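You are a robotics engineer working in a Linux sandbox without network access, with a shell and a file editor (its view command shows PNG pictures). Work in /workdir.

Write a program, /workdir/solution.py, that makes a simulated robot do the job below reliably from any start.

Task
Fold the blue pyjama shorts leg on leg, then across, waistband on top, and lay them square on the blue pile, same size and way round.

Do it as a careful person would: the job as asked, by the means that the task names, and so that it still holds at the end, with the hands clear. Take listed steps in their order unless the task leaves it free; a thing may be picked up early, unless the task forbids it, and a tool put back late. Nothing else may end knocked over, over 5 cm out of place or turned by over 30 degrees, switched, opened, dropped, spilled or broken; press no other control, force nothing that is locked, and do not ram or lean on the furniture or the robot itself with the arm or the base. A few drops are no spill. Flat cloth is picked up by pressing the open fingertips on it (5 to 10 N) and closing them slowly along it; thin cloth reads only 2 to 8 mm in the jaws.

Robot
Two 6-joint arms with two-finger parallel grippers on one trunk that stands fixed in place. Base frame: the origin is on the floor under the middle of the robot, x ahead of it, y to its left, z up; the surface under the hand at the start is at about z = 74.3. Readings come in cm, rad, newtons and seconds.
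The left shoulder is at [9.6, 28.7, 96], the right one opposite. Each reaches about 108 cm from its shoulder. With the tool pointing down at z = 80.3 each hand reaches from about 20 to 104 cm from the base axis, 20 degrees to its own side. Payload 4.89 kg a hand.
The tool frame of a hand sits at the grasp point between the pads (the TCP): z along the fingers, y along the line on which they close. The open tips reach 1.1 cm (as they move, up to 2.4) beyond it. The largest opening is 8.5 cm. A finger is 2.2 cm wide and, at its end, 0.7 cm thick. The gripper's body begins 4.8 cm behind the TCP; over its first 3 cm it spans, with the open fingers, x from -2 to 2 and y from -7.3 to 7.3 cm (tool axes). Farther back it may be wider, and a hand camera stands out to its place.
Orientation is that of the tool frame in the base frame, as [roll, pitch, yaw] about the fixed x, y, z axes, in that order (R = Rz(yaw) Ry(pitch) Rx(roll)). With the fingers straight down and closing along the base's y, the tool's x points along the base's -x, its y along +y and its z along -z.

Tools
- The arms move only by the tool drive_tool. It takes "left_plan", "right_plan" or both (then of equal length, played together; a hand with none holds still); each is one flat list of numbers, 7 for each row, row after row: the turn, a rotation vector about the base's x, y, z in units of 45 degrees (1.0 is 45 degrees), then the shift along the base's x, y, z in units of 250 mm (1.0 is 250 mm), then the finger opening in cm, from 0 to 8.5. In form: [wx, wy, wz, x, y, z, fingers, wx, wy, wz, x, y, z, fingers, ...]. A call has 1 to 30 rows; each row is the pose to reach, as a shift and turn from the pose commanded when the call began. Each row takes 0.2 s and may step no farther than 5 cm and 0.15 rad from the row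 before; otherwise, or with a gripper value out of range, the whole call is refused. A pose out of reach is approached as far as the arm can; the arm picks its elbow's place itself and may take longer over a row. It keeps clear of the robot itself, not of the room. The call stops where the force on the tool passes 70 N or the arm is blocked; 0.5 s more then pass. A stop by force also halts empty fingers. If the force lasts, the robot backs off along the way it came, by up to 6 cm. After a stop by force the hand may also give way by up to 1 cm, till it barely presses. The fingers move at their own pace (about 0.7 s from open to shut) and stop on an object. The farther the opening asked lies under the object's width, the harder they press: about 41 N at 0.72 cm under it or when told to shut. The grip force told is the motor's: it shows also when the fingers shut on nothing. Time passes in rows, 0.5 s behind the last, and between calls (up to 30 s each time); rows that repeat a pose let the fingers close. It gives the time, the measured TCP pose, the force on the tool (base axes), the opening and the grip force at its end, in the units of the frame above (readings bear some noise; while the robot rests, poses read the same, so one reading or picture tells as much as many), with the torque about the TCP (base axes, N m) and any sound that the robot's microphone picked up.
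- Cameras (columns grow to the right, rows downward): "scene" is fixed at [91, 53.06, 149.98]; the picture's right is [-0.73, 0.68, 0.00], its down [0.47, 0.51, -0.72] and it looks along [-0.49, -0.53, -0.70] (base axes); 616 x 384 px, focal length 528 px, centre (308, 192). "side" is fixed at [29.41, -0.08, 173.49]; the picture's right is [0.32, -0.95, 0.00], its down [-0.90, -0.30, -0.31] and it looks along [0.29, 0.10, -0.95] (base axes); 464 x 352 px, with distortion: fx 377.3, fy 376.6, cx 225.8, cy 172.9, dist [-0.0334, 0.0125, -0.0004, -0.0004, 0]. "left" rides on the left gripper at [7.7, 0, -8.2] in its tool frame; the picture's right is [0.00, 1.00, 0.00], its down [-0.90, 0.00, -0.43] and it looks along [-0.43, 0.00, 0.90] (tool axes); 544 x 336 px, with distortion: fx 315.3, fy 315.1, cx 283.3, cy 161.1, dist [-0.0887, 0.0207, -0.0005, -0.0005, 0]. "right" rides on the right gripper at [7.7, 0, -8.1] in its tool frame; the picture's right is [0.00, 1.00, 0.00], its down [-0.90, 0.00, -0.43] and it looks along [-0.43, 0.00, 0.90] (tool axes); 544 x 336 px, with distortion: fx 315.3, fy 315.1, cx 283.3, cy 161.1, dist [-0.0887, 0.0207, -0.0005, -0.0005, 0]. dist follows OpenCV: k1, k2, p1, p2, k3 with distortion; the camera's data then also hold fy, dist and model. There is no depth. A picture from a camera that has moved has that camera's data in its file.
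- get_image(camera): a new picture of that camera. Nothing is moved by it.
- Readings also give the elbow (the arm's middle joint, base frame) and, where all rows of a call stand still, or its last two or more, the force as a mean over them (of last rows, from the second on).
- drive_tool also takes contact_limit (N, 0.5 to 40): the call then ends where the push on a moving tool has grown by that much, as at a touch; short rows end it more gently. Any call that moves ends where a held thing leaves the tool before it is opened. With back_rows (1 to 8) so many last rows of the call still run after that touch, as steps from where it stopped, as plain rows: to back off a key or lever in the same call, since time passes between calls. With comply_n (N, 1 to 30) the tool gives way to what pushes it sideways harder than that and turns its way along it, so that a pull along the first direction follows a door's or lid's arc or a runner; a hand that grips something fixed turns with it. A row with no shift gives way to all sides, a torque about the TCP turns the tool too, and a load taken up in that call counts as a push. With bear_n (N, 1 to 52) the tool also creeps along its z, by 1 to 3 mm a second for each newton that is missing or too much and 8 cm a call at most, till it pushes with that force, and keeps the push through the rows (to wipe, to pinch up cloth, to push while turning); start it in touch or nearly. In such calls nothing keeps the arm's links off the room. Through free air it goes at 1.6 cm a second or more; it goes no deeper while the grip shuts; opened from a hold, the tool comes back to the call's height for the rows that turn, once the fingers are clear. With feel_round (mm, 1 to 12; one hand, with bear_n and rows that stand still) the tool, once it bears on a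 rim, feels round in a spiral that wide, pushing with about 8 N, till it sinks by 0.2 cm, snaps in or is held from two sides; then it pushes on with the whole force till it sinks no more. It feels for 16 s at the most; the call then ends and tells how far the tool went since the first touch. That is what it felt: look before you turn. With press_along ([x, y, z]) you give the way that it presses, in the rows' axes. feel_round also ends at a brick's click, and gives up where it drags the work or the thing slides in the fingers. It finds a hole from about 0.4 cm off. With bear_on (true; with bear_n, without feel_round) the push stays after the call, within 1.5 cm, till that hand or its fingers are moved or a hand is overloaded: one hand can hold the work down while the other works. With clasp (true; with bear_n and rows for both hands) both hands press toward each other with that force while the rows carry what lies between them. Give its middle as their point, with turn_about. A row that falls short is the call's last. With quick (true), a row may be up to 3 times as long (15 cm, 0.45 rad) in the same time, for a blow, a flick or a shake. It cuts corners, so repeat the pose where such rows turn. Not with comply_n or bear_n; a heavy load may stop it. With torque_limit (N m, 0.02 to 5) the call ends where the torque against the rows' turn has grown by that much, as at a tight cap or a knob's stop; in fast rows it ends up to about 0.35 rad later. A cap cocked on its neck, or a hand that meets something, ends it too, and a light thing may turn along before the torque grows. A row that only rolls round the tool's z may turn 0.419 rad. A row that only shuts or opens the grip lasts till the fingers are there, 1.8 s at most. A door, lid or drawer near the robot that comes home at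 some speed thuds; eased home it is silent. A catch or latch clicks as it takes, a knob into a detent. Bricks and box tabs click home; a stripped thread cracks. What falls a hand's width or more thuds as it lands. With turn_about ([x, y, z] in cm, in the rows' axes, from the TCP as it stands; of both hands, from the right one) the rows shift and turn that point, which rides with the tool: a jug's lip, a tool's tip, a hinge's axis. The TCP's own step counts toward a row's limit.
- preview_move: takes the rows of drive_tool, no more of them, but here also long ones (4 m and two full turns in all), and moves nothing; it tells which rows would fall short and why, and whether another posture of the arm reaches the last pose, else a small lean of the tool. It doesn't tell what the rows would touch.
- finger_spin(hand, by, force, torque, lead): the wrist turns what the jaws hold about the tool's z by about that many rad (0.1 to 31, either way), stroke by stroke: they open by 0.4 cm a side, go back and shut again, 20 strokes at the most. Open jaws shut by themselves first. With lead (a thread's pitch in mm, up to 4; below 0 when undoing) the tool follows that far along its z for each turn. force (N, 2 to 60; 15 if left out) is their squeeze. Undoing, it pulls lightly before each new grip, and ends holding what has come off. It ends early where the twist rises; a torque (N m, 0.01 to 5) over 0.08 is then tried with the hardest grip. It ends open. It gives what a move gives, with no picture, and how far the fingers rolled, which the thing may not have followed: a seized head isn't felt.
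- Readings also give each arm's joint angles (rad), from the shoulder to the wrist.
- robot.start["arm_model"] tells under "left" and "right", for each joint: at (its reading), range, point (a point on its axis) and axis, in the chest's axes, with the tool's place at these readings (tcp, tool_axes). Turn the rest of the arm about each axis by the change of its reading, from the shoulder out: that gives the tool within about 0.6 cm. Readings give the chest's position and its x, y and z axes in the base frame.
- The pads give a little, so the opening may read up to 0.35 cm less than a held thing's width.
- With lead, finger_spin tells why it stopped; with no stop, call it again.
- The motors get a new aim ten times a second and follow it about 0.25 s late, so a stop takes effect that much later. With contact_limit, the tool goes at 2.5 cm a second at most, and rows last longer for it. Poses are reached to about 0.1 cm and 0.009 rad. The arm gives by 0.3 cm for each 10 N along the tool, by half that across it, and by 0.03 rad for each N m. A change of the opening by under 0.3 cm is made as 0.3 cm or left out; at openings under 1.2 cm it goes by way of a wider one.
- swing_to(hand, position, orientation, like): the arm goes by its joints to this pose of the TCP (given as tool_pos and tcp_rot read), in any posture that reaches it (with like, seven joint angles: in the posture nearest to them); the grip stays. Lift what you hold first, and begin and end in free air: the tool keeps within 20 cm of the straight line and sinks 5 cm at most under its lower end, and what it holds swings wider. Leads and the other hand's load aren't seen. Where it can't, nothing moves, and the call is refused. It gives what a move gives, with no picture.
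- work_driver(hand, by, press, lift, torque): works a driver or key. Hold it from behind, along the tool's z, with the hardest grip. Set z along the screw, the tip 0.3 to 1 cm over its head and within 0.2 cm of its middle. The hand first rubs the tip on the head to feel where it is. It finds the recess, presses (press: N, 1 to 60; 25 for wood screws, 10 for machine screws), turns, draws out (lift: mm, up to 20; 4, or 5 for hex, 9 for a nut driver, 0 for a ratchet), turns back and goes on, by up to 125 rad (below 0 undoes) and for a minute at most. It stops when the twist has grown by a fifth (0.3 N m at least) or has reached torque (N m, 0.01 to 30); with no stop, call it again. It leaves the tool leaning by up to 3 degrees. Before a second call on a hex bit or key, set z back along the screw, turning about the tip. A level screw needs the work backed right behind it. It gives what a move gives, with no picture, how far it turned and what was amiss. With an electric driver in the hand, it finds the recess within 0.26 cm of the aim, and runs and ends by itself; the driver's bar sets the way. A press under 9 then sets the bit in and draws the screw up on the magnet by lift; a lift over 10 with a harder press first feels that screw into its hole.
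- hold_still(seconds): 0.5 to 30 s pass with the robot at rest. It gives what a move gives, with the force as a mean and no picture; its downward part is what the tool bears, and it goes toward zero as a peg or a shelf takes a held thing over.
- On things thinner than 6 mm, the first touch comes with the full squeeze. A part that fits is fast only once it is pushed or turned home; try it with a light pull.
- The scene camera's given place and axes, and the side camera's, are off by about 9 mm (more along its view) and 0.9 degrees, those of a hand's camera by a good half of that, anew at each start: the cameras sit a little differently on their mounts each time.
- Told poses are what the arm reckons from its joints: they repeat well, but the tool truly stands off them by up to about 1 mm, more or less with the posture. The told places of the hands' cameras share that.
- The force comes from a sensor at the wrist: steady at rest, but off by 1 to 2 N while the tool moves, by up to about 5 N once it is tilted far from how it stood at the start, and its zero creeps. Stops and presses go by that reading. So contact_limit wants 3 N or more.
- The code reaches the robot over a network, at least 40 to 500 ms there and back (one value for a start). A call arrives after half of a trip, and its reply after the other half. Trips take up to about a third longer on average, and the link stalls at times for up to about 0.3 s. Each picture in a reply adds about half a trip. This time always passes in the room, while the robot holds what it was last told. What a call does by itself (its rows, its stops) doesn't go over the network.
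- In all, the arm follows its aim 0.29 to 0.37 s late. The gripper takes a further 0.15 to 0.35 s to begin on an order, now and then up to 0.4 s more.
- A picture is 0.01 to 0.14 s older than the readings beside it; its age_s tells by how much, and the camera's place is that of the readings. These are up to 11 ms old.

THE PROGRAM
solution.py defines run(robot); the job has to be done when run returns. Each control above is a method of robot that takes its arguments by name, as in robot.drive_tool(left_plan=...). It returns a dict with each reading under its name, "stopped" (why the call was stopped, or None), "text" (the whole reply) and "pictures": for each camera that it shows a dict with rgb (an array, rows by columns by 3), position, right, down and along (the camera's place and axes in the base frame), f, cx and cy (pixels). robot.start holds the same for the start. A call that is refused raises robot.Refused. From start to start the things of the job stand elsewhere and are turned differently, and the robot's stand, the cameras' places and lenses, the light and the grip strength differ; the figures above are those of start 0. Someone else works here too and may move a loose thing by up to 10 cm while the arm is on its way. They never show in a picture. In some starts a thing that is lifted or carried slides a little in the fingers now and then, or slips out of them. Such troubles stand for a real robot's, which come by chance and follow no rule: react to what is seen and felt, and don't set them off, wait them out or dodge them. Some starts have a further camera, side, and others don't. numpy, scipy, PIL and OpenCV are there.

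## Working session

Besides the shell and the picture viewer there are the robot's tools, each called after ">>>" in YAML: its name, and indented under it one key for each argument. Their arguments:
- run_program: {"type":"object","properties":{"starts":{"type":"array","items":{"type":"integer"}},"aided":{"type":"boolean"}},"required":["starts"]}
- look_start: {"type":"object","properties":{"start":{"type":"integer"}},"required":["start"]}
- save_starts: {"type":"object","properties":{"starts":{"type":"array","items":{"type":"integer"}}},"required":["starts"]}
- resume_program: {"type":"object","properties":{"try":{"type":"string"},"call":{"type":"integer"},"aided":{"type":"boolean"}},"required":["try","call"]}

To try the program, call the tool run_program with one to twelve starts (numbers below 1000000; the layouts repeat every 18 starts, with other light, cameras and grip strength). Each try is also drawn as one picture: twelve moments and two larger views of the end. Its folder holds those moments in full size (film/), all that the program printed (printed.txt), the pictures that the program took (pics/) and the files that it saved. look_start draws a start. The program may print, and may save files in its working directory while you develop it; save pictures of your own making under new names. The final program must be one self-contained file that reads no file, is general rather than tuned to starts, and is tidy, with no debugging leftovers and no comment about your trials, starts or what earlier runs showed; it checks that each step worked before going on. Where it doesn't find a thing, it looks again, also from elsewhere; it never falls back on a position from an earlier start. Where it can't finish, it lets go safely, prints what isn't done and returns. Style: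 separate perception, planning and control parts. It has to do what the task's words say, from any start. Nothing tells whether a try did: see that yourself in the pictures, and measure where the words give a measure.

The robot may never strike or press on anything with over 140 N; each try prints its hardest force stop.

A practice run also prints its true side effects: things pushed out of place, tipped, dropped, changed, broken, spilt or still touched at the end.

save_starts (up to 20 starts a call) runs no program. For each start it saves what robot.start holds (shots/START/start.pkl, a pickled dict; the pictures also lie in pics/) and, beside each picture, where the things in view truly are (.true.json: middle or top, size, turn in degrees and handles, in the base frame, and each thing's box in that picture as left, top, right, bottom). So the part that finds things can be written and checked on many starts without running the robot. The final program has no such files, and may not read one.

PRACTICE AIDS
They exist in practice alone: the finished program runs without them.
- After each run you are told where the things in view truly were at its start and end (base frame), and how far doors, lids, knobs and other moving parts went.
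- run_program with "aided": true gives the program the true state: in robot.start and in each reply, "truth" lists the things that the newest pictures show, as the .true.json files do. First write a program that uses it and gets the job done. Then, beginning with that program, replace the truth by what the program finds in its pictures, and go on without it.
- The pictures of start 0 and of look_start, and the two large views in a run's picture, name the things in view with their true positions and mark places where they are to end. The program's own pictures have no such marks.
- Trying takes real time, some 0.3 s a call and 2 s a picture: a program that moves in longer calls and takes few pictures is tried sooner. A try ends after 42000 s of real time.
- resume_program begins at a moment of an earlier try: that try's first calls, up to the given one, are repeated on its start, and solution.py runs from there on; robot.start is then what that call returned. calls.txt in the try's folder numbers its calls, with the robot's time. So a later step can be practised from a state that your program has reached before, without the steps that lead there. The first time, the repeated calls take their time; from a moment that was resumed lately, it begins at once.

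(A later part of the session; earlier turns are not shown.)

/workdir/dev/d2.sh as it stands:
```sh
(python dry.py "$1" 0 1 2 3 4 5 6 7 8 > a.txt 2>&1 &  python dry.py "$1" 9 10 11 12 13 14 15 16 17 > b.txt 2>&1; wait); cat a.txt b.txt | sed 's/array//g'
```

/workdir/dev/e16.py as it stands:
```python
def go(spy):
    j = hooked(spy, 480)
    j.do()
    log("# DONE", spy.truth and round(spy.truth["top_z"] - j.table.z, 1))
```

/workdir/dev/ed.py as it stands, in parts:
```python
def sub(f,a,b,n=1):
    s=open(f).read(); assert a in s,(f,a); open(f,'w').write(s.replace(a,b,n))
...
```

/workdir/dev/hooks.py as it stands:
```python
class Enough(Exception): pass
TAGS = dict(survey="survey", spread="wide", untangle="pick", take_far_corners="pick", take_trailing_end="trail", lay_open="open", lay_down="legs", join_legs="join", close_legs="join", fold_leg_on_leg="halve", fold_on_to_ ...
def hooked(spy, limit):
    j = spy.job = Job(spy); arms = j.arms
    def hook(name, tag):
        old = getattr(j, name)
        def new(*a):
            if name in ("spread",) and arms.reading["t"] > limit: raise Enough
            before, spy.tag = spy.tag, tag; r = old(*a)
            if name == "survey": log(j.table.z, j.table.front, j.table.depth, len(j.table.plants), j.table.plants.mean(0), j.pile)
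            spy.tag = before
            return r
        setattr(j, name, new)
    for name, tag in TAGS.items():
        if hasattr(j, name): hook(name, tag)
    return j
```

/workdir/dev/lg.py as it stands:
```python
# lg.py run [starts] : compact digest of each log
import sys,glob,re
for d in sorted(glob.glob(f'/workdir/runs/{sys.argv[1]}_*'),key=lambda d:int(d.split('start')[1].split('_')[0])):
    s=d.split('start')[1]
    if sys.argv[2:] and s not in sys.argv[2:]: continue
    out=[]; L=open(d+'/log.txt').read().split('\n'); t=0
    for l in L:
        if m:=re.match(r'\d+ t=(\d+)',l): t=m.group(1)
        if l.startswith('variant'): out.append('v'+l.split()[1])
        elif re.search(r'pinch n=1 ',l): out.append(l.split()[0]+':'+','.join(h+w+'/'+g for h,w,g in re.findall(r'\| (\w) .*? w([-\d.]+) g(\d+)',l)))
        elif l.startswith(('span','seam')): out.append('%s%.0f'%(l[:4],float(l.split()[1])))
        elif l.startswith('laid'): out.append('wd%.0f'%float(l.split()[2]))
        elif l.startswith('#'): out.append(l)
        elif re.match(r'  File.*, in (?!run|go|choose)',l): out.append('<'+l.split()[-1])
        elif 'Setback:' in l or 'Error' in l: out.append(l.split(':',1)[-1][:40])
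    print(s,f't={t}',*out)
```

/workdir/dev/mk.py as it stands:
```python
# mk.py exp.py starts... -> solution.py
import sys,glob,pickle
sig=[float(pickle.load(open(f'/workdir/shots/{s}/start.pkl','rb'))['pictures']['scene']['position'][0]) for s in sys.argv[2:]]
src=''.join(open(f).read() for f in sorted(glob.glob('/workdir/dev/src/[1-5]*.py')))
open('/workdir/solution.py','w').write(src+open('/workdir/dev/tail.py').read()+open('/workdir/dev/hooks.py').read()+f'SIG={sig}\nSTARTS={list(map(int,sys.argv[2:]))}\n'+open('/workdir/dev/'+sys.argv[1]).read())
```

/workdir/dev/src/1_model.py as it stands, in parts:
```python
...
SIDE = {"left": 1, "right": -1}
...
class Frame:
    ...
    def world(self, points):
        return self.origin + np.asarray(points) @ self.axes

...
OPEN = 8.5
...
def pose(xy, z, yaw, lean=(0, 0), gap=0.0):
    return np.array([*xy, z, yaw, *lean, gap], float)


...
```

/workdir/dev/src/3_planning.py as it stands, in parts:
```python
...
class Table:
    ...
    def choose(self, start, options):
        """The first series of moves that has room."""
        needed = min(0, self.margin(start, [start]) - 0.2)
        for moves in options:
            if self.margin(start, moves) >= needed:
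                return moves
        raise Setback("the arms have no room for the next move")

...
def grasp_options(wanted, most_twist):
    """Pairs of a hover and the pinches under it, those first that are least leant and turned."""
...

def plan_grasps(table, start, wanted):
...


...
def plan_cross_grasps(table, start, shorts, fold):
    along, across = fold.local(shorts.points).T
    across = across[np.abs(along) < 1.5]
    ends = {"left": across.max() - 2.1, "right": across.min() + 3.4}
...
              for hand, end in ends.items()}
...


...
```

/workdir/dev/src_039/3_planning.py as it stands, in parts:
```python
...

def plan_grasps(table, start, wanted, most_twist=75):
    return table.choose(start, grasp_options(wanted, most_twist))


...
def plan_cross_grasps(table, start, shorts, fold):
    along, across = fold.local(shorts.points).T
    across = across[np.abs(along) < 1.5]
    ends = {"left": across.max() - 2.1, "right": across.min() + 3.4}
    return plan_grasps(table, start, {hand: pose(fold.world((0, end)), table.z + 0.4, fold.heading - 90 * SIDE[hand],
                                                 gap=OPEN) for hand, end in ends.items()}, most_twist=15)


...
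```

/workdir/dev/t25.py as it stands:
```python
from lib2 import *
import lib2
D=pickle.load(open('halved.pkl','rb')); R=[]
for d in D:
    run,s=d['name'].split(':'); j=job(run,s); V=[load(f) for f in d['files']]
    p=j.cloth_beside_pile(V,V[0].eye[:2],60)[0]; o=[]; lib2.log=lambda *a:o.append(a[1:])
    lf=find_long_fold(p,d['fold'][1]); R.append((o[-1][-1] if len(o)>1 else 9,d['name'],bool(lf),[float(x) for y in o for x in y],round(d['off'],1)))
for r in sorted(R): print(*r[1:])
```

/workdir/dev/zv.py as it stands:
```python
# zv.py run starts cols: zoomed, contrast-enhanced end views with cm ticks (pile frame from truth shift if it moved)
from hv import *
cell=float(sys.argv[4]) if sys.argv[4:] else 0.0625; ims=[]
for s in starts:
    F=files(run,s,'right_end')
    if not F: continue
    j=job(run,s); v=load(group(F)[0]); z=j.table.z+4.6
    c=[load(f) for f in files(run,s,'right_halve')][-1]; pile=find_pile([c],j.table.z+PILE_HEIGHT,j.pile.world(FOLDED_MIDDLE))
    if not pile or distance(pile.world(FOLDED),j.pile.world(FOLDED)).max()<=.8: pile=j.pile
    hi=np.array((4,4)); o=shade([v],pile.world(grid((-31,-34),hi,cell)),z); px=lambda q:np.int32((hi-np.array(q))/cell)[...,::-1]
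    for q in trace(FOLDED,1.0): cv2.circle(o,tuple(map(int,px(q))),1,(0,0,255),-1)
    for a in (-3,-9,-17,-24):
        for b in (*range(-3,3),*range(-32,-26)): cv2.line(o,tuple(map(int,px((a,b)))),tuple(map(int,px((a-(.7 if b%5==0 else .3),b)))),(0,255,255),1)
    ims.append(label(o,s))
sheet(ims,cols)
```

```bash
cd /workdir/dev; grep -n "spans = " src/5_task.py; python - <<'E'
from ed import *
sub(L,'''    return plan_grasps(table, start, {hand: pose(fold.world((0, end)), table.z + 0.4, fold.heading - 90 * SIDE[hand],
                                                 gap=OPEN) for hand, end in ends.items()}, most_twist=15)
''','''    wanted = {hand: pose(fold.world((0, end)), table.z + 0.4, fold.heading - 90 * SIDE[hand], gap=OPEN)
              for hand, end in ends.items()}
    return table.choose(start, (moves for most_twist in (15, 30) for moves in grasp_options(wanted, most_twist)))
''')
sub(L,'''def plan_grasps(table, start, wanted, most_twist=75):
    return table.choose(start, grasp_options(wanted, most_twist))''','''def plan_grasps(table, start, wanted):
    return table.choose(start, grasp_options(wanted, most_twist=75))''')
E
timeout 560 bash d2.sh '[1,3,100,101]' | cut -c1-230
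```

```text
268:        spans = np.clip(arms.span - 1, 22, 54), HEM_TO_HEM
0 1 ok [58. 23.] -14 ('left', 3, 40) (([ 4. , -3.1]),) 224 ('left', 3, 40) (([ 4. , -3.1]),)
0 3 ok [58. 23.] -14 ('left', 0, 60) (([ 4. , -3.1]),) 223 ('left', 0, 40) (([ 4. , -3.1]),)
0 100 ok [56. 23.] -14 ('left', 0, 40) ('slip', np.str_('left'), 'fold_leg_on_leg')
0 101 ok [59. 23.] -14 ('slip', np.str_('left'), 'spread')
1 1 ok [58. 24.] -14 ('left', 2, 20) (([ 4. , -3.1]),) 223 ('left', 1, 40) (([ 4. , -3.1]),)
1 3 ok [58. 24.] -14 ('left', -1, 40) (([ 4. , -3.1]),) 225 ('left', 0, 20) (([ 4. , -3.1]),)
1 100 ok [59. 26.] -10 ('slip', np.str_('left'), 'spread')
1 101 ok [58. 24.] -14 ('slip', np.str_('right'), 'spread')
2 1 ok [61. 28.] -6 ('left', 5, 0) (([ 4. , -3.1]),) 219 ('left', 0, 0) (([ 4. , -3.1]),)
2 3 ok [61. 28.] -6 ('left', 3, 0) (([ 4. , -3.1]),) 220 ('left', -2, 0) (([ 4. , -3.1]),)
2 100 ok [61. 28.] -6 ('left', 0, 0) ('slip', np.str_('right'), 'fold_leg_on_leg')
2 101 ok [62. 28.] -6 ('slip', np.str_('right'), 'spread')
3 1 ok [60. 32.] -2 ('left', 2, 0) (([ 4. , -3.1]),) 222 ('left', 6, 0) (([ 4. , -3.1]),)
3 3 ok [60. 32.] -2 ('left', 2, 0) (([ 4. , -3.1]),) 221 ('left', 0, 0) (([ 4. , -3.1]),)
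3 100 ok [60. 32.] -2 ('left', 3, 0) (([ 4. , -3.1]),) 225 ('left', 7, 0) (([ 4. , -3.1]),)
3 101 ok [60. 32.] -2 ('left', -1, 0) (([ 4. , -3.1]),) 223 ('left', 4, 0) (([ 4. , -3.1]),)
4 1 ok [52. 29.] -2 ('left', 29, 0) (([ 4. , -3.1]),) 226 ('left', 32, 0) (([ 4. , -3.1]),)
4 3 ok [52. 30.] -2 ('left', 30, 0) (([ 4. , -3.1]),) 227 ('left', 32, 0) (([ 4. , -3.1]),)
4 100 ok [52. 31.] -2 ('slip', np.str_('right'), 'spread')
4 101 ok [52. 28.] -6 ('left', 30, 0) ('slip', np.str_('left'), 'fold_leg_on_leg')
5 1 ok [59. 27.] -10 ('left', 12, 20) (([ 4. , -3.1]),) 222 ('left', 12, 20) (([ 4. , -3.1]),)
5 3 ok [59. 27.] -10 ('left', 10, 20) (([ 4. , -3.1]),) 225 ('left', 17, 20) (([ 4. , -3.1]),)
5 100 ok [60. 32.] -2 ('left', 10, 20) (([ 4. , -3.1]),) 221 ('left', 10, 20) (([ 4. , -3.1]),)
5 101 ok [58. 26.] -10 ('left', 10, 20) ('slip', np.str_('left'), 'fold_leg_on_leg')
6 1 ok [60. 32.] -2 ('left', -2, 20) (([-1. , -1.8]),) 226 ('left', 0, 20) (([-1. , -1.8]),)
6 3 ok [60. 30.] -2 ('left', 10, 0) (([-0. , -2.4]),) 227 ('left', 10, 0) (([-0. , -2.4]),)
6 100 ok [60. 31.] -2 ('slip', np.str_('left'), 'spread')
6 101 ok [60. 30.] -2 ('left', -2, 40) ('slip', np.str_('left'), 'fold_on_to_pile')
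7 1 ok [60. 27.] -6 ('left', -1, 40) (([ 4. , -3.1]),) 222 ('left', 0, 40) (([ 4. , -3.1]),)
7 3 ok [60. 27.] -6 ('left', 2, 20) (([ 4. , -3.1]),) 222 ('left', 2, 20) (([ 4. , -3.1]),)
7 100 ok [60. 27.] -6 ('slip', np.str_('left'), 'spread')
7 101 ok [60. 27.] -6 ('slip', np.str_('left'), 'spread')
8 1 ok [60. 32.] -2 ('left', 5, 0) (([ 4. , -3.1]),) 222 ('left', 0, 0) (([ 4. , -3.1]),)
8 3 ok [60. 32.] -2 ('left', 2, 0) (([ 4. , -3.1]),) 222 ('left', -1, 0) (([ 4. , -3.1]),)
8 100 ok [60. 32.] -2 ('left', 0, 0) ('slip', np.str_('left'), 'fold_leg_on_leg')
8 101 ok [60. 32.] -2 ('left', 0, 0) ('slip', np.str_('right'), 'fold_leg_on_leg')
9 1 ok [56. 25.] -14 ('left', 0, 0) (([ 4. , -3.1]),) 220 ('left', 2, 0) (([ 4. , -3.1]),)
9 3 ok [56. 25.] -14 ('left', -3, 20) (([ 4. , -3.1]),) 220 ('left', -1, 0) (([ 4. , -3.1]),)
9 100 ok [56. 25.] -14 ('left', 2, 0) ('slip', np.str_('right'), 'fold_leg_on_leg')
9 101 ok [56. 25.] -14 ('left', 6, 0) ('slip', np.str_('left'), 'fold_on_to_pile')
10 1 ok [62. 25.] -10 ('left', -3, 40) (([ 4. , -3.1]),) 223 ('left', 2, 20) (([ 4. , -3.1]),)
10 3 ok [62. 25.] -10 ('left', 0, 20) (([ 4. , -3.1]),) 220 ('left', 3, 0) (([ 4. , -3.1]),)
10 100 ok [62. 25.] -10 ('left', -3, 20) ('slip', np.str_('right'), 'fold_leg_on_leg')
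10 101 ok [63. 25.] -10 ('slip', np.str_('right'), 'spread')
11 1 ok [56. 25.] -14 ('left', 9, 20) (([ 4. , -3.1]),) 219 ('left', 10, 20) (([ 4. , -3.1]),)
11 3 ok [56. 25.] -14 ('left', 12, 0) (([ 4. , -3.1]),) 224 ('left', 10, 20) (([ 4. , -3.1]),)
11 100 ok [55. 25.] -14 ('slip', np.str_('right'), 'spread')
11 101 ok [55. 25.] -14 ('left', 17, 20) ('slip', np.str_('right'), 'fold_leg_on_leg')
12 1 ok [52. 32.] 2 ('left', 5, 40) (([ 4. , -3.1]),) 218 ('left', 15, 0) (([ 4. , -3.1]),)
12 3 ok [51. 32.] 2 ('left', 16, 20) (([ 4. , -3.1]),) 226 ('left', 9, 0) (([ 4. , -3.1]),)
12 100 ok [56. 30.] -2 ('left', 7, 0) ('slip', np.str_('left'), 'fold_on_to_pile')
12 101 ok [52. 32.] 2 ('slip', np.str_('right'), 'spread')
13 1 ok [66. 30.] -2 ('left', 2, 0) (([ 4. , -3.1]),) 218 ('left', 2, 20) (([ 4. , -3.1]),)
13 3 ok [65. 30.] -2 ('left', 3, 0) (([ 4. , -3.1]),) 222 ('left', -1, 20) (([ 4. , -3.1]),)
13 100 ok [65. 31.] -2 ('left', 0, 20) ('slip', np.str_('right'), 'fold_leg_on_leg')
13 101 ok [65. 30.] -2 ('slip', np.str_('left'), 'spread')
14 1 ok [59. 27.] -10 ('left', -1, 0) (([ 4. , -3.1]),) 224 ('left', 0, 0) (([ 4. , -3.1]),)
14 3 ok [59. 28.] -10 ('left', 0, 0) (([ 4. , -3.1]),) 222 ('left', 3, 0) (([ 4. , -3.1]),)
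14 100 ok [60. 25.] -14 ('slip', np.str_('right'), 'spread')
14 101 ok [60. 28.] -10 ('slip', np.str_('right'), 'spread')
15 1 ok [60. 32.] -2 ('left', -1, 0) (([ 4. , -3.1]),) 224 ('left', 0, 0) (([ 4. , -3.1]),)
15 3 ok [60. 32.] -2 ('left', -3, 20) (([ 4. , -3.1]),) 221 ('left', 0, 0) (([ 4. , -3.1]),)
15 100 ok [60. 32.] -2 ('slip', np.str_('right'), 'spread')
15 101 ok [60. 32.] -2 ('left', 3, 0) ('slip', np.str_('right'), 'fold_leg_on_leg')
16 1 ok [47. 36.] 2 ('left', 9, 60) (([ 4. , -3.1]),) 221 ('left', 9, 60) (([ 4. , -3.1]),)
16 3 ok [47. 36.] 2 ('left', 18, 60) (([ 4. , -3.1]),) 225 ('left', 19, 60) (([ 4. , -3.1]),)
16 100 ok [49. 36.] 2 ('slip', np.str_('left'), 'spread')
16 101 ok [47. 36.] 2 ('left', 11, 60) ('slip', np.str_('left'), 'fold_leg_on_leg')
17 1 ok [54. 36.] 2 ('left', 31, 0) (([-5.1,  0.8]),) 227 ('left', 22, 20) (([-5.1,  0.8]),)
17 3 ok [54. 36.] 2 ('left', 20, 20) (([-5.1,  0.8]),) 226 ('left', 20, 20) (([-5.1,  0.8]),)
17 100 ok [55. 36.] 2 ('left', 30, 0) ('slip', np.str_('right'), 'fold_leg_on_leg')
17 101 ok [55. 36.] 2 ('slip', np.str_('right'), 'spread')
```

```bash
cd /workdir/dev; python mk.py e16.py && python -c "import ast;ast.parse(open('../solution.py').read())" && cp -r src src_043
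```

```text
(no output)
```

>>> run_program:
  starts: [1044,1046,1048,1049,1051,1053,1054,1055,1056,1059,1060,1061]

```text
start 1044: the program ran to its end; ended at 375 s after 169 calls; force stops 0; side effects: none; picture: runs/043_start1044/film.png
truly, at the start (base frame, cm): blue pyjama shorts middle [48.9, 14.0, 76.9], its own corners (two of the hem, then the upper outer ends) [[50.7, 21.9, 74.4], [53.6, 4.5, 74.4], [48.3, 15.0, 76.4], [51.1, 16.3, 77.1]], the middle of its top edge [52.1, 21.6, 76.7], 21% lying open; folded pyjama shorts middle [54.9, -26.2, 76.7], turned -105.0 degrees; folded pyjama shorts middle [53.5, -25.0, 75.1], turned -107.0 degrees; snake plant middle [91.6, 62.7, 99.3], turned -82.0 degrees
truly, at the end (base frame, cm): blue pyjama shorts middle [53.5, -23.8, 78.5], its own corners (two of the hem, then the upper outer ends) [[58.7, -42.0, 77.8], [56.2, -40.7, 78.1], [65.7, -32.0, 79.4], [66.8, -30.3, 78.0]], the middle of its top edge [69.6, -15.0, 79.0], 31% lying open; folded pyjama shorts middle [54.9, -26.2, 76.7], turned -105.0 degrees; folded pyjama shorts middle [53.5, -25.0, 75.1], turned -107.0 degrees

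start 1046: the program ran to its end; ended at 320 s after 172 calls; force stops 0; side effects: none; picture: runs/043_start1046/film.png
truly, at the start (base frame, cm): blue pyjama shorts middle [44.9, -0.8, 75.9], its own corners (two of the hem, then the upper outer ends) [[47.2, 7.0, 73.5], [49.1, -10.6, 73.5], [44.4, 0.2, 75.4], [47.3, 1.4, 76.1]], the middle of its top edge [48.5, 6.6, 75.8], 21% lying open; folded pyjama shorts middle [58.6, -39.9, 75.7], turned -78.0 degrees; folded pyjama shorts middle [57.0, -39.7, 74.1], turned -80.0 degrees
truly, at the end (base frame, cm): blue pyjama shorts middle [56.3, -38.8, 77.5], its own corners (two of the hem, then the upper outer ends) [[68.2, -52.7, 77.7], [64.1, -50.7, 76.7], [70.8, -40.7, 78.6], [71.3, -39.3, 77.0]], the middle of its top edge [67.2, -24.5, 78.2], 30% lying open; folded pyjama shorts middle [58.6, -39.9, 75.7], turned -78.0 degrees; folded pyjama shorts middle [57.0, -39.7, 74.1], turned -80.0 degrees

start 1048: the program ran to its end; ended at 332 s after 177 calls; force stops 0; side effects: none; picture: runs/043_start1048/film.png
truly, at the start (base frame, cm): blue pyjama shorts middle [72.8, 13.1, 76.6], its own corners (two of the hem, then the upper outer ends) [[75.2, 20.8, 74.1], [76.9, 3.3, 74.1], [72.3, 14.1, 76.1], [75.2, 15.3, 76.8]], the middle of its top edge [76.5, 20.5, 76.4], 21% lying open; folded pyjama shorts middle [81.9, -30.1, 76.4], turned -74.0 degrees; folded pyjama shorts middle [79.8, -29.6, 74.8], turned -77.0 degrees
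truly, at the end (base frame, cm): blue pyjama shorts middle [79.9, -28.8, 78.2], its own corners (two of the hem, then the upper outer ends) [[89.7, -42.8, 77.8], [88.9, -42.3, 77.3], [93.6, -28.4, 79.7], [95.5, -27.1, 77.4]], the middle of its top edge [90.0, -12.2, 78.7], 30% lying open; folded pyjama shorts middle [81.9, -30.1, 76.4], turned -74.0 degrees; folded pyjama shorts middle [79.8, -29.6, 74.8], turned -77.0 degrees

start 1049: the program ran to its end; ended at 333 s after 171 calls; force stops 0; side effects: none; picture: runs/043_start1049/film.png
truly, at the start (base frame, cm): blue pyjama shorts middle [60.3, 9.8, 76.0], its own corners (two of the hem, then the upper outer ends) [[63.8, 17.1, 73.5], [62.8, -0.5, 73.5], [60.0, 11.0, 75.5], [63.0, 11.6, 76.2]], the middle of its top edge [65.1, 16.5, 75.8], 21% lying open; folded pyjama shorts middle [67.3, -33.5, 75.8], turned -79.0 degrees; folded pyjama shorts middle [65.3, -33.0, 74.1], turned -82.0 degrees
truly, at the end (base frame, cm): blue pyjama shorts middle [64.9, -31.9, 77.6], its own corners (two of the hem, then the upper outer ends) [[75.1, -43.0, 77.3], [75.7, -45.5, 77.4], [80.0, -34.5, 78.0], [80.6, -31.7, 77.0]], the middle of its top edge [76.8, -17.2, 78.0], 30% lying open; folded pyjama shorts middle [67.0, -33.5, 75.8], turned -79.0 degrees; folded pyjama shorts middle [65.0, -32.9, 74.1], turned -82.0 degrees

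start 1051: the program ran to its end; ended at 331 s after 167 calls; force stops 0; side effects: none; picture: runs/043_start1051/film.png
truly, at the start (base frame, cm): blue pyjama shorts middle [48.3, 8.0, 77.1], its own corners (two of the hem, then the upper outer ends) [[50.1, 15.9, 74.6], [53.0, -1.5, 74.6], [47.6, 9.1, 76.6], [50.5, 10.4, 77.3]], the middle of its top edge [51.4, 15.6, 76.9], 21% lying open; folded pyjama shorts middle [45.2, -29.6, 76.9], turned -98.0 degrees; folded pyjama shorts middle [43.2, -29.2, 75.2], turned -101.0 degrees
truly, at the end (base frame, cm): blue pyjama shorts middle [43.4, -27.4, 78.7], its own corners (two of the hem, then the upper outer ends) [[49.8, -43.4, 79.2], [47.5, -43.8, 77.9], [57.3, -33.7, 79.6], [57.2, -33.9, 78.1]], the middle of its top edge [59.7, -16.5, 78.3], 31% lying open; folded pyjama shorts middle [45.2, -29.6, 76.9], turned -98.0 degrees; folded pyjama shorts middle [43.2, -29.2, 75.2], turned -101.0 degrees

start 1053: the program ran to its end; ended at 301 s after 168 calls; force stops 0; side effects: none; picture: runs/043_start1053/film.png
truly, at the start (base frame, cm): blue pyjama shorts middle [56.2, 5.1, 75.7], its own corners (two of the hem, then the upper outer ends) [[58.8, 12.7, 73.2], [60.0, -4.9, 73.2], [55.7, 6.1, 75.2], [58.7, 7.2, 75.9]], the middle of its top edge [60.1, 12.3, 75.5], 21% lying open; folded pyjama shorts middle [71.1, -30.6, 75.5], turned -79.0 degrees; folded pyjama shorts middle [69.3, -30.8, 73.8], turned -81.0 degrees
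truly, at the end (base frame, cm): blue pyjama shorts middle [69.1, -29.1, 77.3], its own corners (two of the hem, then the upper outer ends) [[79.4, -42.9, 77.0], [76.3, -43.8, 76.9], [83.7, -29.7, 78.2], [84.8, -31.1, 76.5]], the middle of its top edge [81.3, -13.6, 77.5], 30% lying open; folded pyjama shorts middle [71.1, -30.6, 75.5], turned -79.0 degrees; folded pyjama shorts middle [69.3, -30.8, 73.8], turned -81.0 degrees

start 1054: the program ran to its end; ended at 401 s after 185 calls; force stops 0; side effects: none; picture: runs/043_start1054/film.png
truly, at the start (base frame, cm): blue pyjama shorts middle [48.5, 7.2, 76.1], its own corners (two of the hem, then the upper outer ends) [[50.5, 15.1, 73.6], [53.0, -2.4, 73.6], [47.9, 8.3, 75.6], [50.8, 9.5, 76.3]], the middle of its top edge [51.8, 14.8, 75.9], 21% lying open; folded pyjama shorts middle [58.7, -32.2, 75.9], turned -102.0 degrees; folded pyjama shorts middle [57.5, -30.9, 74.2], turned -105.0 degrees; snake plant middle [83.9, 62.2, 98.5], turned -77.0 degrees
truly, at the end (base frame, cm): blue pyjama shorts middle [56.9, -30.2, 77.6], its own corners (two of the hem, then the upper outer ends) [[61.4, -47.0, 77.8], [56.5, -45.5, 76.8], [71.0, -37.1, 78.4], [70.8, -37.4, 77.0]], the middle of its top edge [74.0, -20.6, 76.8], 31% lying open; folded pyjama shorts middle [58.7, -32.2, 75.9], turned -102.0 degrees; folded pyjama shorts middle [57.5, -30.9, 74.2], turned -105.0 degrees

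start 1055: the program ran to its end; ended at 345 s after 175 calls; force stops 0; side effects: none; picture: runs/043_start1055/film.png
truly, at the start (base frame, cm): blue pyjama shorts middle [63.8, 4.4, 76.3], its own corners (two of the hem, then the upper outer ends) [[67.4, 11.7, 73.8], [66.2, -5.9, 73.8], [63.4, 5.6, 75.7], [66.5, 6.2, 76.4]], the middle of its top edge [68.6, 11.1, 76.1], 21% lying open; folded pyjama shorts middle [73.5, -29.9, 76.1], turned -89.0 degrees; folded pyjama shorts middle [71.6, -30.2, 74.4], turned -91.0 degrees
truly, at the end (base frame, cm): blue pyjama shorts middle [71.4, -28.2, 77.9], its own corners (two of the hem, then the upper outer ends) [[78.5, -43.8, 79.0], [77.7, -43.4, 77.9], [85.8, -32.3, 78.2], [87.2, -31.1, 77.2]], the middle of its top edge [85.6, -15.6, 78.1], 30% lying open; folded pyjama shorts middle [73.5, -29.9, 76.1], turned -89.0 degrees; folded pyjama shorts middle [71.6, -30.2, 74.4], turned -91.0 degrees

start 1056: the program ran to its end; ended at 376 s after 189 calls; force stops 0; side effects: none; picture: runs/043_start1056/film.png
truly, at the start (base frame, cm): blue pyjama shorts middle [72.2, 4.9, 76.2], its own corners (two of the hem, then the upper outer ends) [[76.2, 11.9, 73.7], [73.9, -5.6, 73.7], [71.9, 6.0, 75.7], [75.0, 6.4, 76.4]], the middle of its top edge [77.4, 11.2, 76.0], 21% lying open; folded pyjama shorts middle [81.1, -31.4, 76.0], turned -84.0 degrees; folded pyjama shorts middle [79.2, -31.8, 74.4], turned -87.0 degrees
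truly, at the end (base frame, cm): blue pyjama shorts middle [79.3, -29.4, 77.8], its own corners (two of the hem, then the upper outer ends) [[88.4, -42.6, 78.2], [86.7, -44.3, 77.5], [94.0, -32.9, 78.2], [95.5, -31.5, 77.2]], the middle of its top edge [92.2, -17.4, 78.9], 30% lying open; folded pyjama shorts middle [81.1, -31.4, 76.0], turned -84.0 degrees; folded pyjama shorts middle [79.2, -31.8, 74.4], turned -87.0 degrees

start 1059: the program ran to its end; ended at 307 s after 175 calls; force stops 0; side effects: none; picture: runs/043_start1059/film.png
truly, at the start (base frame, cm): blue pyjama shorts middle [56.0, 6.6, 76.9], its own corners (two of the hem, then the upper outer ends) [[60.3, 13.4, 74.5], [57.4, -3.9, 74.5], [55.8, 7.7, 76.4], [58.9, 8.1, 77.1]], the middle of its top edge [61.5, 12.7, 76.8], 21% lying open; folded pyjama shorts middle [64.6, -38.2, 76.7], turned -74.0 degrees; folded pyjama shorts middle [62.6, -37.9, 75.1], turned -76.0 degrees
truly, at the end (base frame, cm): blue pyjama shorts middle [62.5, -37.1, 78.5], its own corners (two of the hem, then the upper outer ends) [[75.0, -48.8, 79.4], [73.5, -51.1, 77.7], [77.0, -36.9, 79.5], [78.1, -35.5, 77.9]], the middle of its top edge [71.9, -19.7, 78.7], 31% lying open; folded pyjama shorts middle [64.6, -38.2, 76.7], turned -74.0 degrees; folded pyjama shorts middle [62.6, -37.9, 75.1], turned -76.0 degrees

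start 1060: the program ran to its end; ended at 339 s after 202 calls; force stops 0; side effects: none; picture: runs/043_start1060/film.png
truly, at the start (base frame, cm): blue pyjama shorts middle [60.5, 29.5, 76.2], its own corners (two of the hem, then the upper outer ends) [[63.9, 36.9, 73.7], [63.2, 19.3, 73.7], [60.1, 30.7, 75.7], [63.2, 31.4, 76.4]], the middle of its top edge [65.2, 36.3, 76.0], 21% lying open; folded pyjama shorts middle [70.8, -6.1, 76.0], turned -104.0 degrees; folded pyjama shorts middle [69.5, -4.9, 74.3], turned -106.0 degrees
truly, at the end (base frame, cm): blue pyjama shorts middle [62.7, 47.5, 74.8], its own corners (two of the hem, then the upper outer ends) [[46.0, 73.3, 74.3], [45.3, 17.8, 74.8], [79.5, 30.1, 74.4], [83.1, 65.9, 74.4]], the middle of its top edge [81.1, 48.4, 73.7], 66% lying open; snake plant middle [102.9, 83.7, 98.6], turned -80.0 degrees; folded pyjama shorts middle [69.5, -4.9, 74.3], turned -106.0 degrees; folded pyjama shorts middle [70.8, -6.1, 76.0], turned -104.0 degrees
Beginning again, because the arms have no room for the next move.
Beginning again, because the arms have no room for the next move.
Beginning again, because the arms have no room for the next move.
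Beginning again, because the arms have no room for the next move.
Beginning again, because the arms have no room for the next move.
Beginning again, because the arms have no room for the next move.
Beginning again, because the arms have no room for the next move.
Beginning again, because the arms have no room for the next move.
Setback('the arms have no room for the next move')

start 1061: the program ran to its end; ended at 487 s after 235 calls; force stops 0; side effects: none; picture: runs/043_start1061/film.png
truly, at the start (base frame, cm): blue pyjama shorts middle [74.1, 1.3, 76.8], its own corners (two of the hem, then the upper outer ends) [[78.1, 8.3, 74.3], [75.7, -9.2, 74.3], [73.8, 2.4, 76.2], [76.9, 2.9, 76.9]], the middle of its top edge [79.3, 7.6, 76.6], 21% lying open; folded pyjama shorts middle [80.2, -40.3, 76.6], turned -98.0 degrees; folded pyjama shorts middle [78.2, -39.8, 74.9], turned -101.0 degrees
truly, at the end (base frame, cm): blue pyjama shorts middle [74.7, 12.0, 75.2], its own corners (two of the hem, then the upper outer ends) [[64.0, 41.6, 76.6], [56.2, -17.4, 75.9], [90.3, -7.2, 76.2], [95.7, 27.5, 74.3]], the middle of its top edge [92.7, 10.2, 74.4], 63% lying open; folded pyjama shorts middle [80.2, -40.3, 76.6], turned -98.0 degrees; folded pyjama shorts middle [78.2, -39.8, 74.9], turned -101.0 degrees
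Beginning again, because the shorts would not lie flat.
Enough()
```

```bash
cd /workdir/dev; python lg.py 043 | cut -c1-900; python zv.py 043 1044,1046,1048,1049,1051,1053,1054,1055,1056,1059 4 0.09
```

```text
1044 t=374 # pick 527 h 44:l0.28/94 57:r0.28/94 span42 75:l0.24/10 span65 # pick 1738 W 94:l0.8/25,r0.48/29 span30 # legs 2075 -45 8.0 # legs 2075 -45 8.0 # tips -1.3 9.8 [ 4. 30.] # legs 2111 -45 3.2 # tips -0.5 4.2 [ 5. 30.] # halving left 2 40 123:l0.43/94,r0.32/94 span38 # pile 0.6 # halved 1192 45.5 # -0.4 18.6 28.8 0.05 141:l0.71/57,r0.64/62 # ahead [ 3.9 -3. ] # beyond [-0.6  0.1  0.7  0.1] # DONE None
1046 t=320 # pick 527 h 45:l0.61/13 58:r0.27/40 span42 76:l0.23/39 span63 # pick 1906 W 99:l0.61/15,r0.67/15 span29 # legs 2048 -46 6.8 # legs 2048 -46 6.8 # tips 0.4 9.0 [10. 32.] # legs 2080 -46 2.8 # tips 0.5 3.4 [10. 32.] # halving left 0 0 126:l0.67/25,r0.44/7 span39 # pile 0.5 # halved 1186 46.1 # -0.1 19.2 28.6 0.07 144:l0.84/31,r0.84/33 # ahead [ 4.  -3.2] # beyond [-0.6 -0.3  0.7 -0.3] # DONE None
1048 t=332 # pick 521 h 45:l0.41/14 58:r0.29/18 span41 76:l0.55/7 span63 # pick 1737 W 95:l0.49/38,r0.41/38 span29 # legs 2101 -44 5.8 # legs 2101 -44 5.8 # tips 1.1 7.4 [ 5. 31.] # legs 2133 -45 2.8 # tips 0.3 3.0 [ 5. 31.] # halving left 31 0 128:l0.72/36,r0.35/38 span39 # pile 0.5 # halved 1180 45.6 # -0.6 18.7 28.3 0.04 150:l0.96/32,r0.75/30 # ahead [ 3.9 -3.6] # beyond [0.1 1.  0.6 0.5] # DONE None
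1049 t=333 # pick 521 h 47:l0.6/11 60:r0.24/32 span42 77:l0.4/32 span61 # pick 1921 W 96:l0.56/24,r0.8/10 span30 # legs 2020 -46 6.3 # legs 2020 -46 6.3 # tips 1.6 9.2 [ 2. 33.] # legs 2030 -46 2.0 # tips 0.2 3.2 [ 3. 33.] # halving left 9 20 123:l0.68/19,r0.4/33 span38 # pile 0.6 # halved 1179 45.3 # -0.3 18.8 27.8 0.09 142:l0.8/25,r1.12/32 # ahead [ 4.  -3.7] # beyond [ 0.1  0.2  0.9 -0.7] # DONE None
1051 t=331 # pick 519 h 45:l0.64/10 58:r0.35/15 span41 75:l0.64/5 span64 # pick 1865 W 95:l0.61/14,r0.41/45 span29 # legs 1877 -46 8.4 # legs 1877 -46 8.4 # tips -0.5 11.0 [ 5. 33.] # legs 1929 -46 1.8 # tips -0.0 3.6 [ 6. 33.] # halving left -2 40 121:l0.61/8,r0.55/5 span39 # pile 0.4 # halved 1196 46.4 # -0.3 18.7 29.4 0.07 139:l0.72/35,r1.04/43 # ahead [ 3.9 -2.9] # beyond [-0.6  0.3  0.6  0.1] # DONE None
1053 t=301 # pick 518 h 45:l0.31/12 59:r0.36/45 span43 77:l0.36/47 span64 # pick 1747 W 97:l0.53/29,r0.36/47 span30 # legs 1988 -45 4.8 # legs 1988 -45 4.8 # tips -0.2 7.9 [ 3. 31.] # legs 2041 -44 1.8 # tips -0.1 3.0 [ 4. 31.] # halving left 0 0 123:l0.79/12,r0.41/12 span39 # pile 0.6 # halved 1168 45.5 # 0.0 18.4 28.5 0.05 142:l0.89/48,r0.72/34 # ahead [ 4.  -3.5] # beyond [-0.1 -0.1  0.8 -0.5] # DONE None
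1054 t=400 # pick 511 h 44:l0.36/42 58:r0.29/83 span42 77:l0.29/96 span61 # pick 1860 W 101:l0.49/27,r0.49/21 span29 # legs 1895 -46 8.8 # legs 1895 -46 8.8 # tips 0.4 11.8 [ 9. 32.] # legs 1923 -46 2.0 # tips 0.2 3.0 [ 9. 32.] # halving left -1 20 134:l0.4/96,r0.43/10 span38 # pile 0.4 # halved 1152 45.8 # -0.4 19.0 28.7 0.05 152:l0.65/68,r0.72/65 # ahead [ 4.  -3.5] # beyond [-0.4  0.1  0.6 -0.1] # DONE None
1055 t=345 # pick 522 h 46:l0.21/81 60:r0.4/12 span42 78:l0.4/17 span63 # pick 1631 W 98:l0.44/81,r0.4/81 span29 # legs 1960 -45 6.4 # legs 1960 -45 6.4 # tips 1.5 9.2 [ 4. 31.] # legs 1998 -45 1.8 # tips 0.3 3.2 [ 4. 31.] # halving left 12 0 128:l0.61/39,r0.61/15 span38 # pile 0.5 # halved 1140 45.0 # -0.2 18.7 27.7 0.14 146:l0.57/80,r0.67/70 # ahead [ 3.9 -3.5] # beyond [-0.1 -0.1  1.  -0.4] # DONE None
1056 t=375 # pick 518 h 45:l0.2/62 58:r0.37/54 span44 75:l0.27/62 span63 # pick 1793 W 101:l0.48/37,r0.0/0 112:r0.68/53 span29 # legs 1856 -43 6.4 # legs 1856 -43 6.4 # tips 1.8 8.7 [ 6. 31.] # legs 1894 -44 3.2 # tips 1.1 3.9 [ 6. 31.] # halving left 12 0 141:l0.65/43,r0.41/20 span36 # pile 0.5 # halved 1159 43.2 # 0.2 17.8 29.3 0.07 160:l0.68/52,r0.68/54 # ahead [ 3.9 -2.8] # beyond [ 0.7 -0.1  0.6 -0.6] # DONE None
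1059 t=307 # pick 509 h 46:l0.16/68 59:r0.23/68 span45 77:l0.52/10 span63 # pick 1789 W 97:l0.36/68,r0.36/68 span29 # legs 2048 -45 8.8 # legs 2048 -45 8.8 # tips -1.0 10.8 [ 5. 31.] # legs 2083 -46 2.8 # tips 0.7 3.6 [ 5. 31.] # halving left 1 0 127:l0.47/68,r0.36/68 span38 # pile 0.5 # halved 1150 46.2 # -0.2 18.7 28.4 0.13 145:l0.83/67,r0.81/66 # ahead [ 4.  -3.5] # beyond [-0.1  0.6  0.6  0.3] # DONE None
1060 t=338 # pick 507 h 45:l0.52/14 58:r0.28/25 span42 76:l0.36/21 span62 # pick 1553 W # !! the arms have no room for the next move | # pile 0.4 # pick 1557 W # !! the arms have no room for the next move | # pile 0.3 # pick 1557 W # !! the arms have no room for the next move | # pile 0.5 # pick 1552 W # !! the arms have no room for the next move | # pile 0.5 # pick 1555 W # !! the arms have no room for the next move | # pile 0.4 # pick 1556 W # !! the arms have no room for the next move | # pile 0.4 # pick 1556 W # !! the arms have no room for the next move | # pile 0.3 # pick 1557 W # !! the arms have no room for the next move | # pile 0.5 # pick 1558 W # !! the arms have no room for the next move | <do <new <spread <take_waistband <take <plan_corner_grasps <plan_grasps  the arms have no room for the next move
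1061 t=486 # pick 521 h 45:l0.84/6 58:r0.31/40 span44 76:l0.41/41 span64 # pick 1692 W 98:l0.6/15,r0.29/41 span25 # pick 1821 W 117:l0.72/8,r0.0/29 128:r0.41/41 span19 # pick 1626 h 144:l0.36/13 157:r0.36/42 span37 175:l0.67/7 span42 194:r0.79/11 span61 # pick 1344 w 215:l0.24/39,r0.41/10 span62 # !! the shorts would not lie flat | # pile 0.4 <do <new
```

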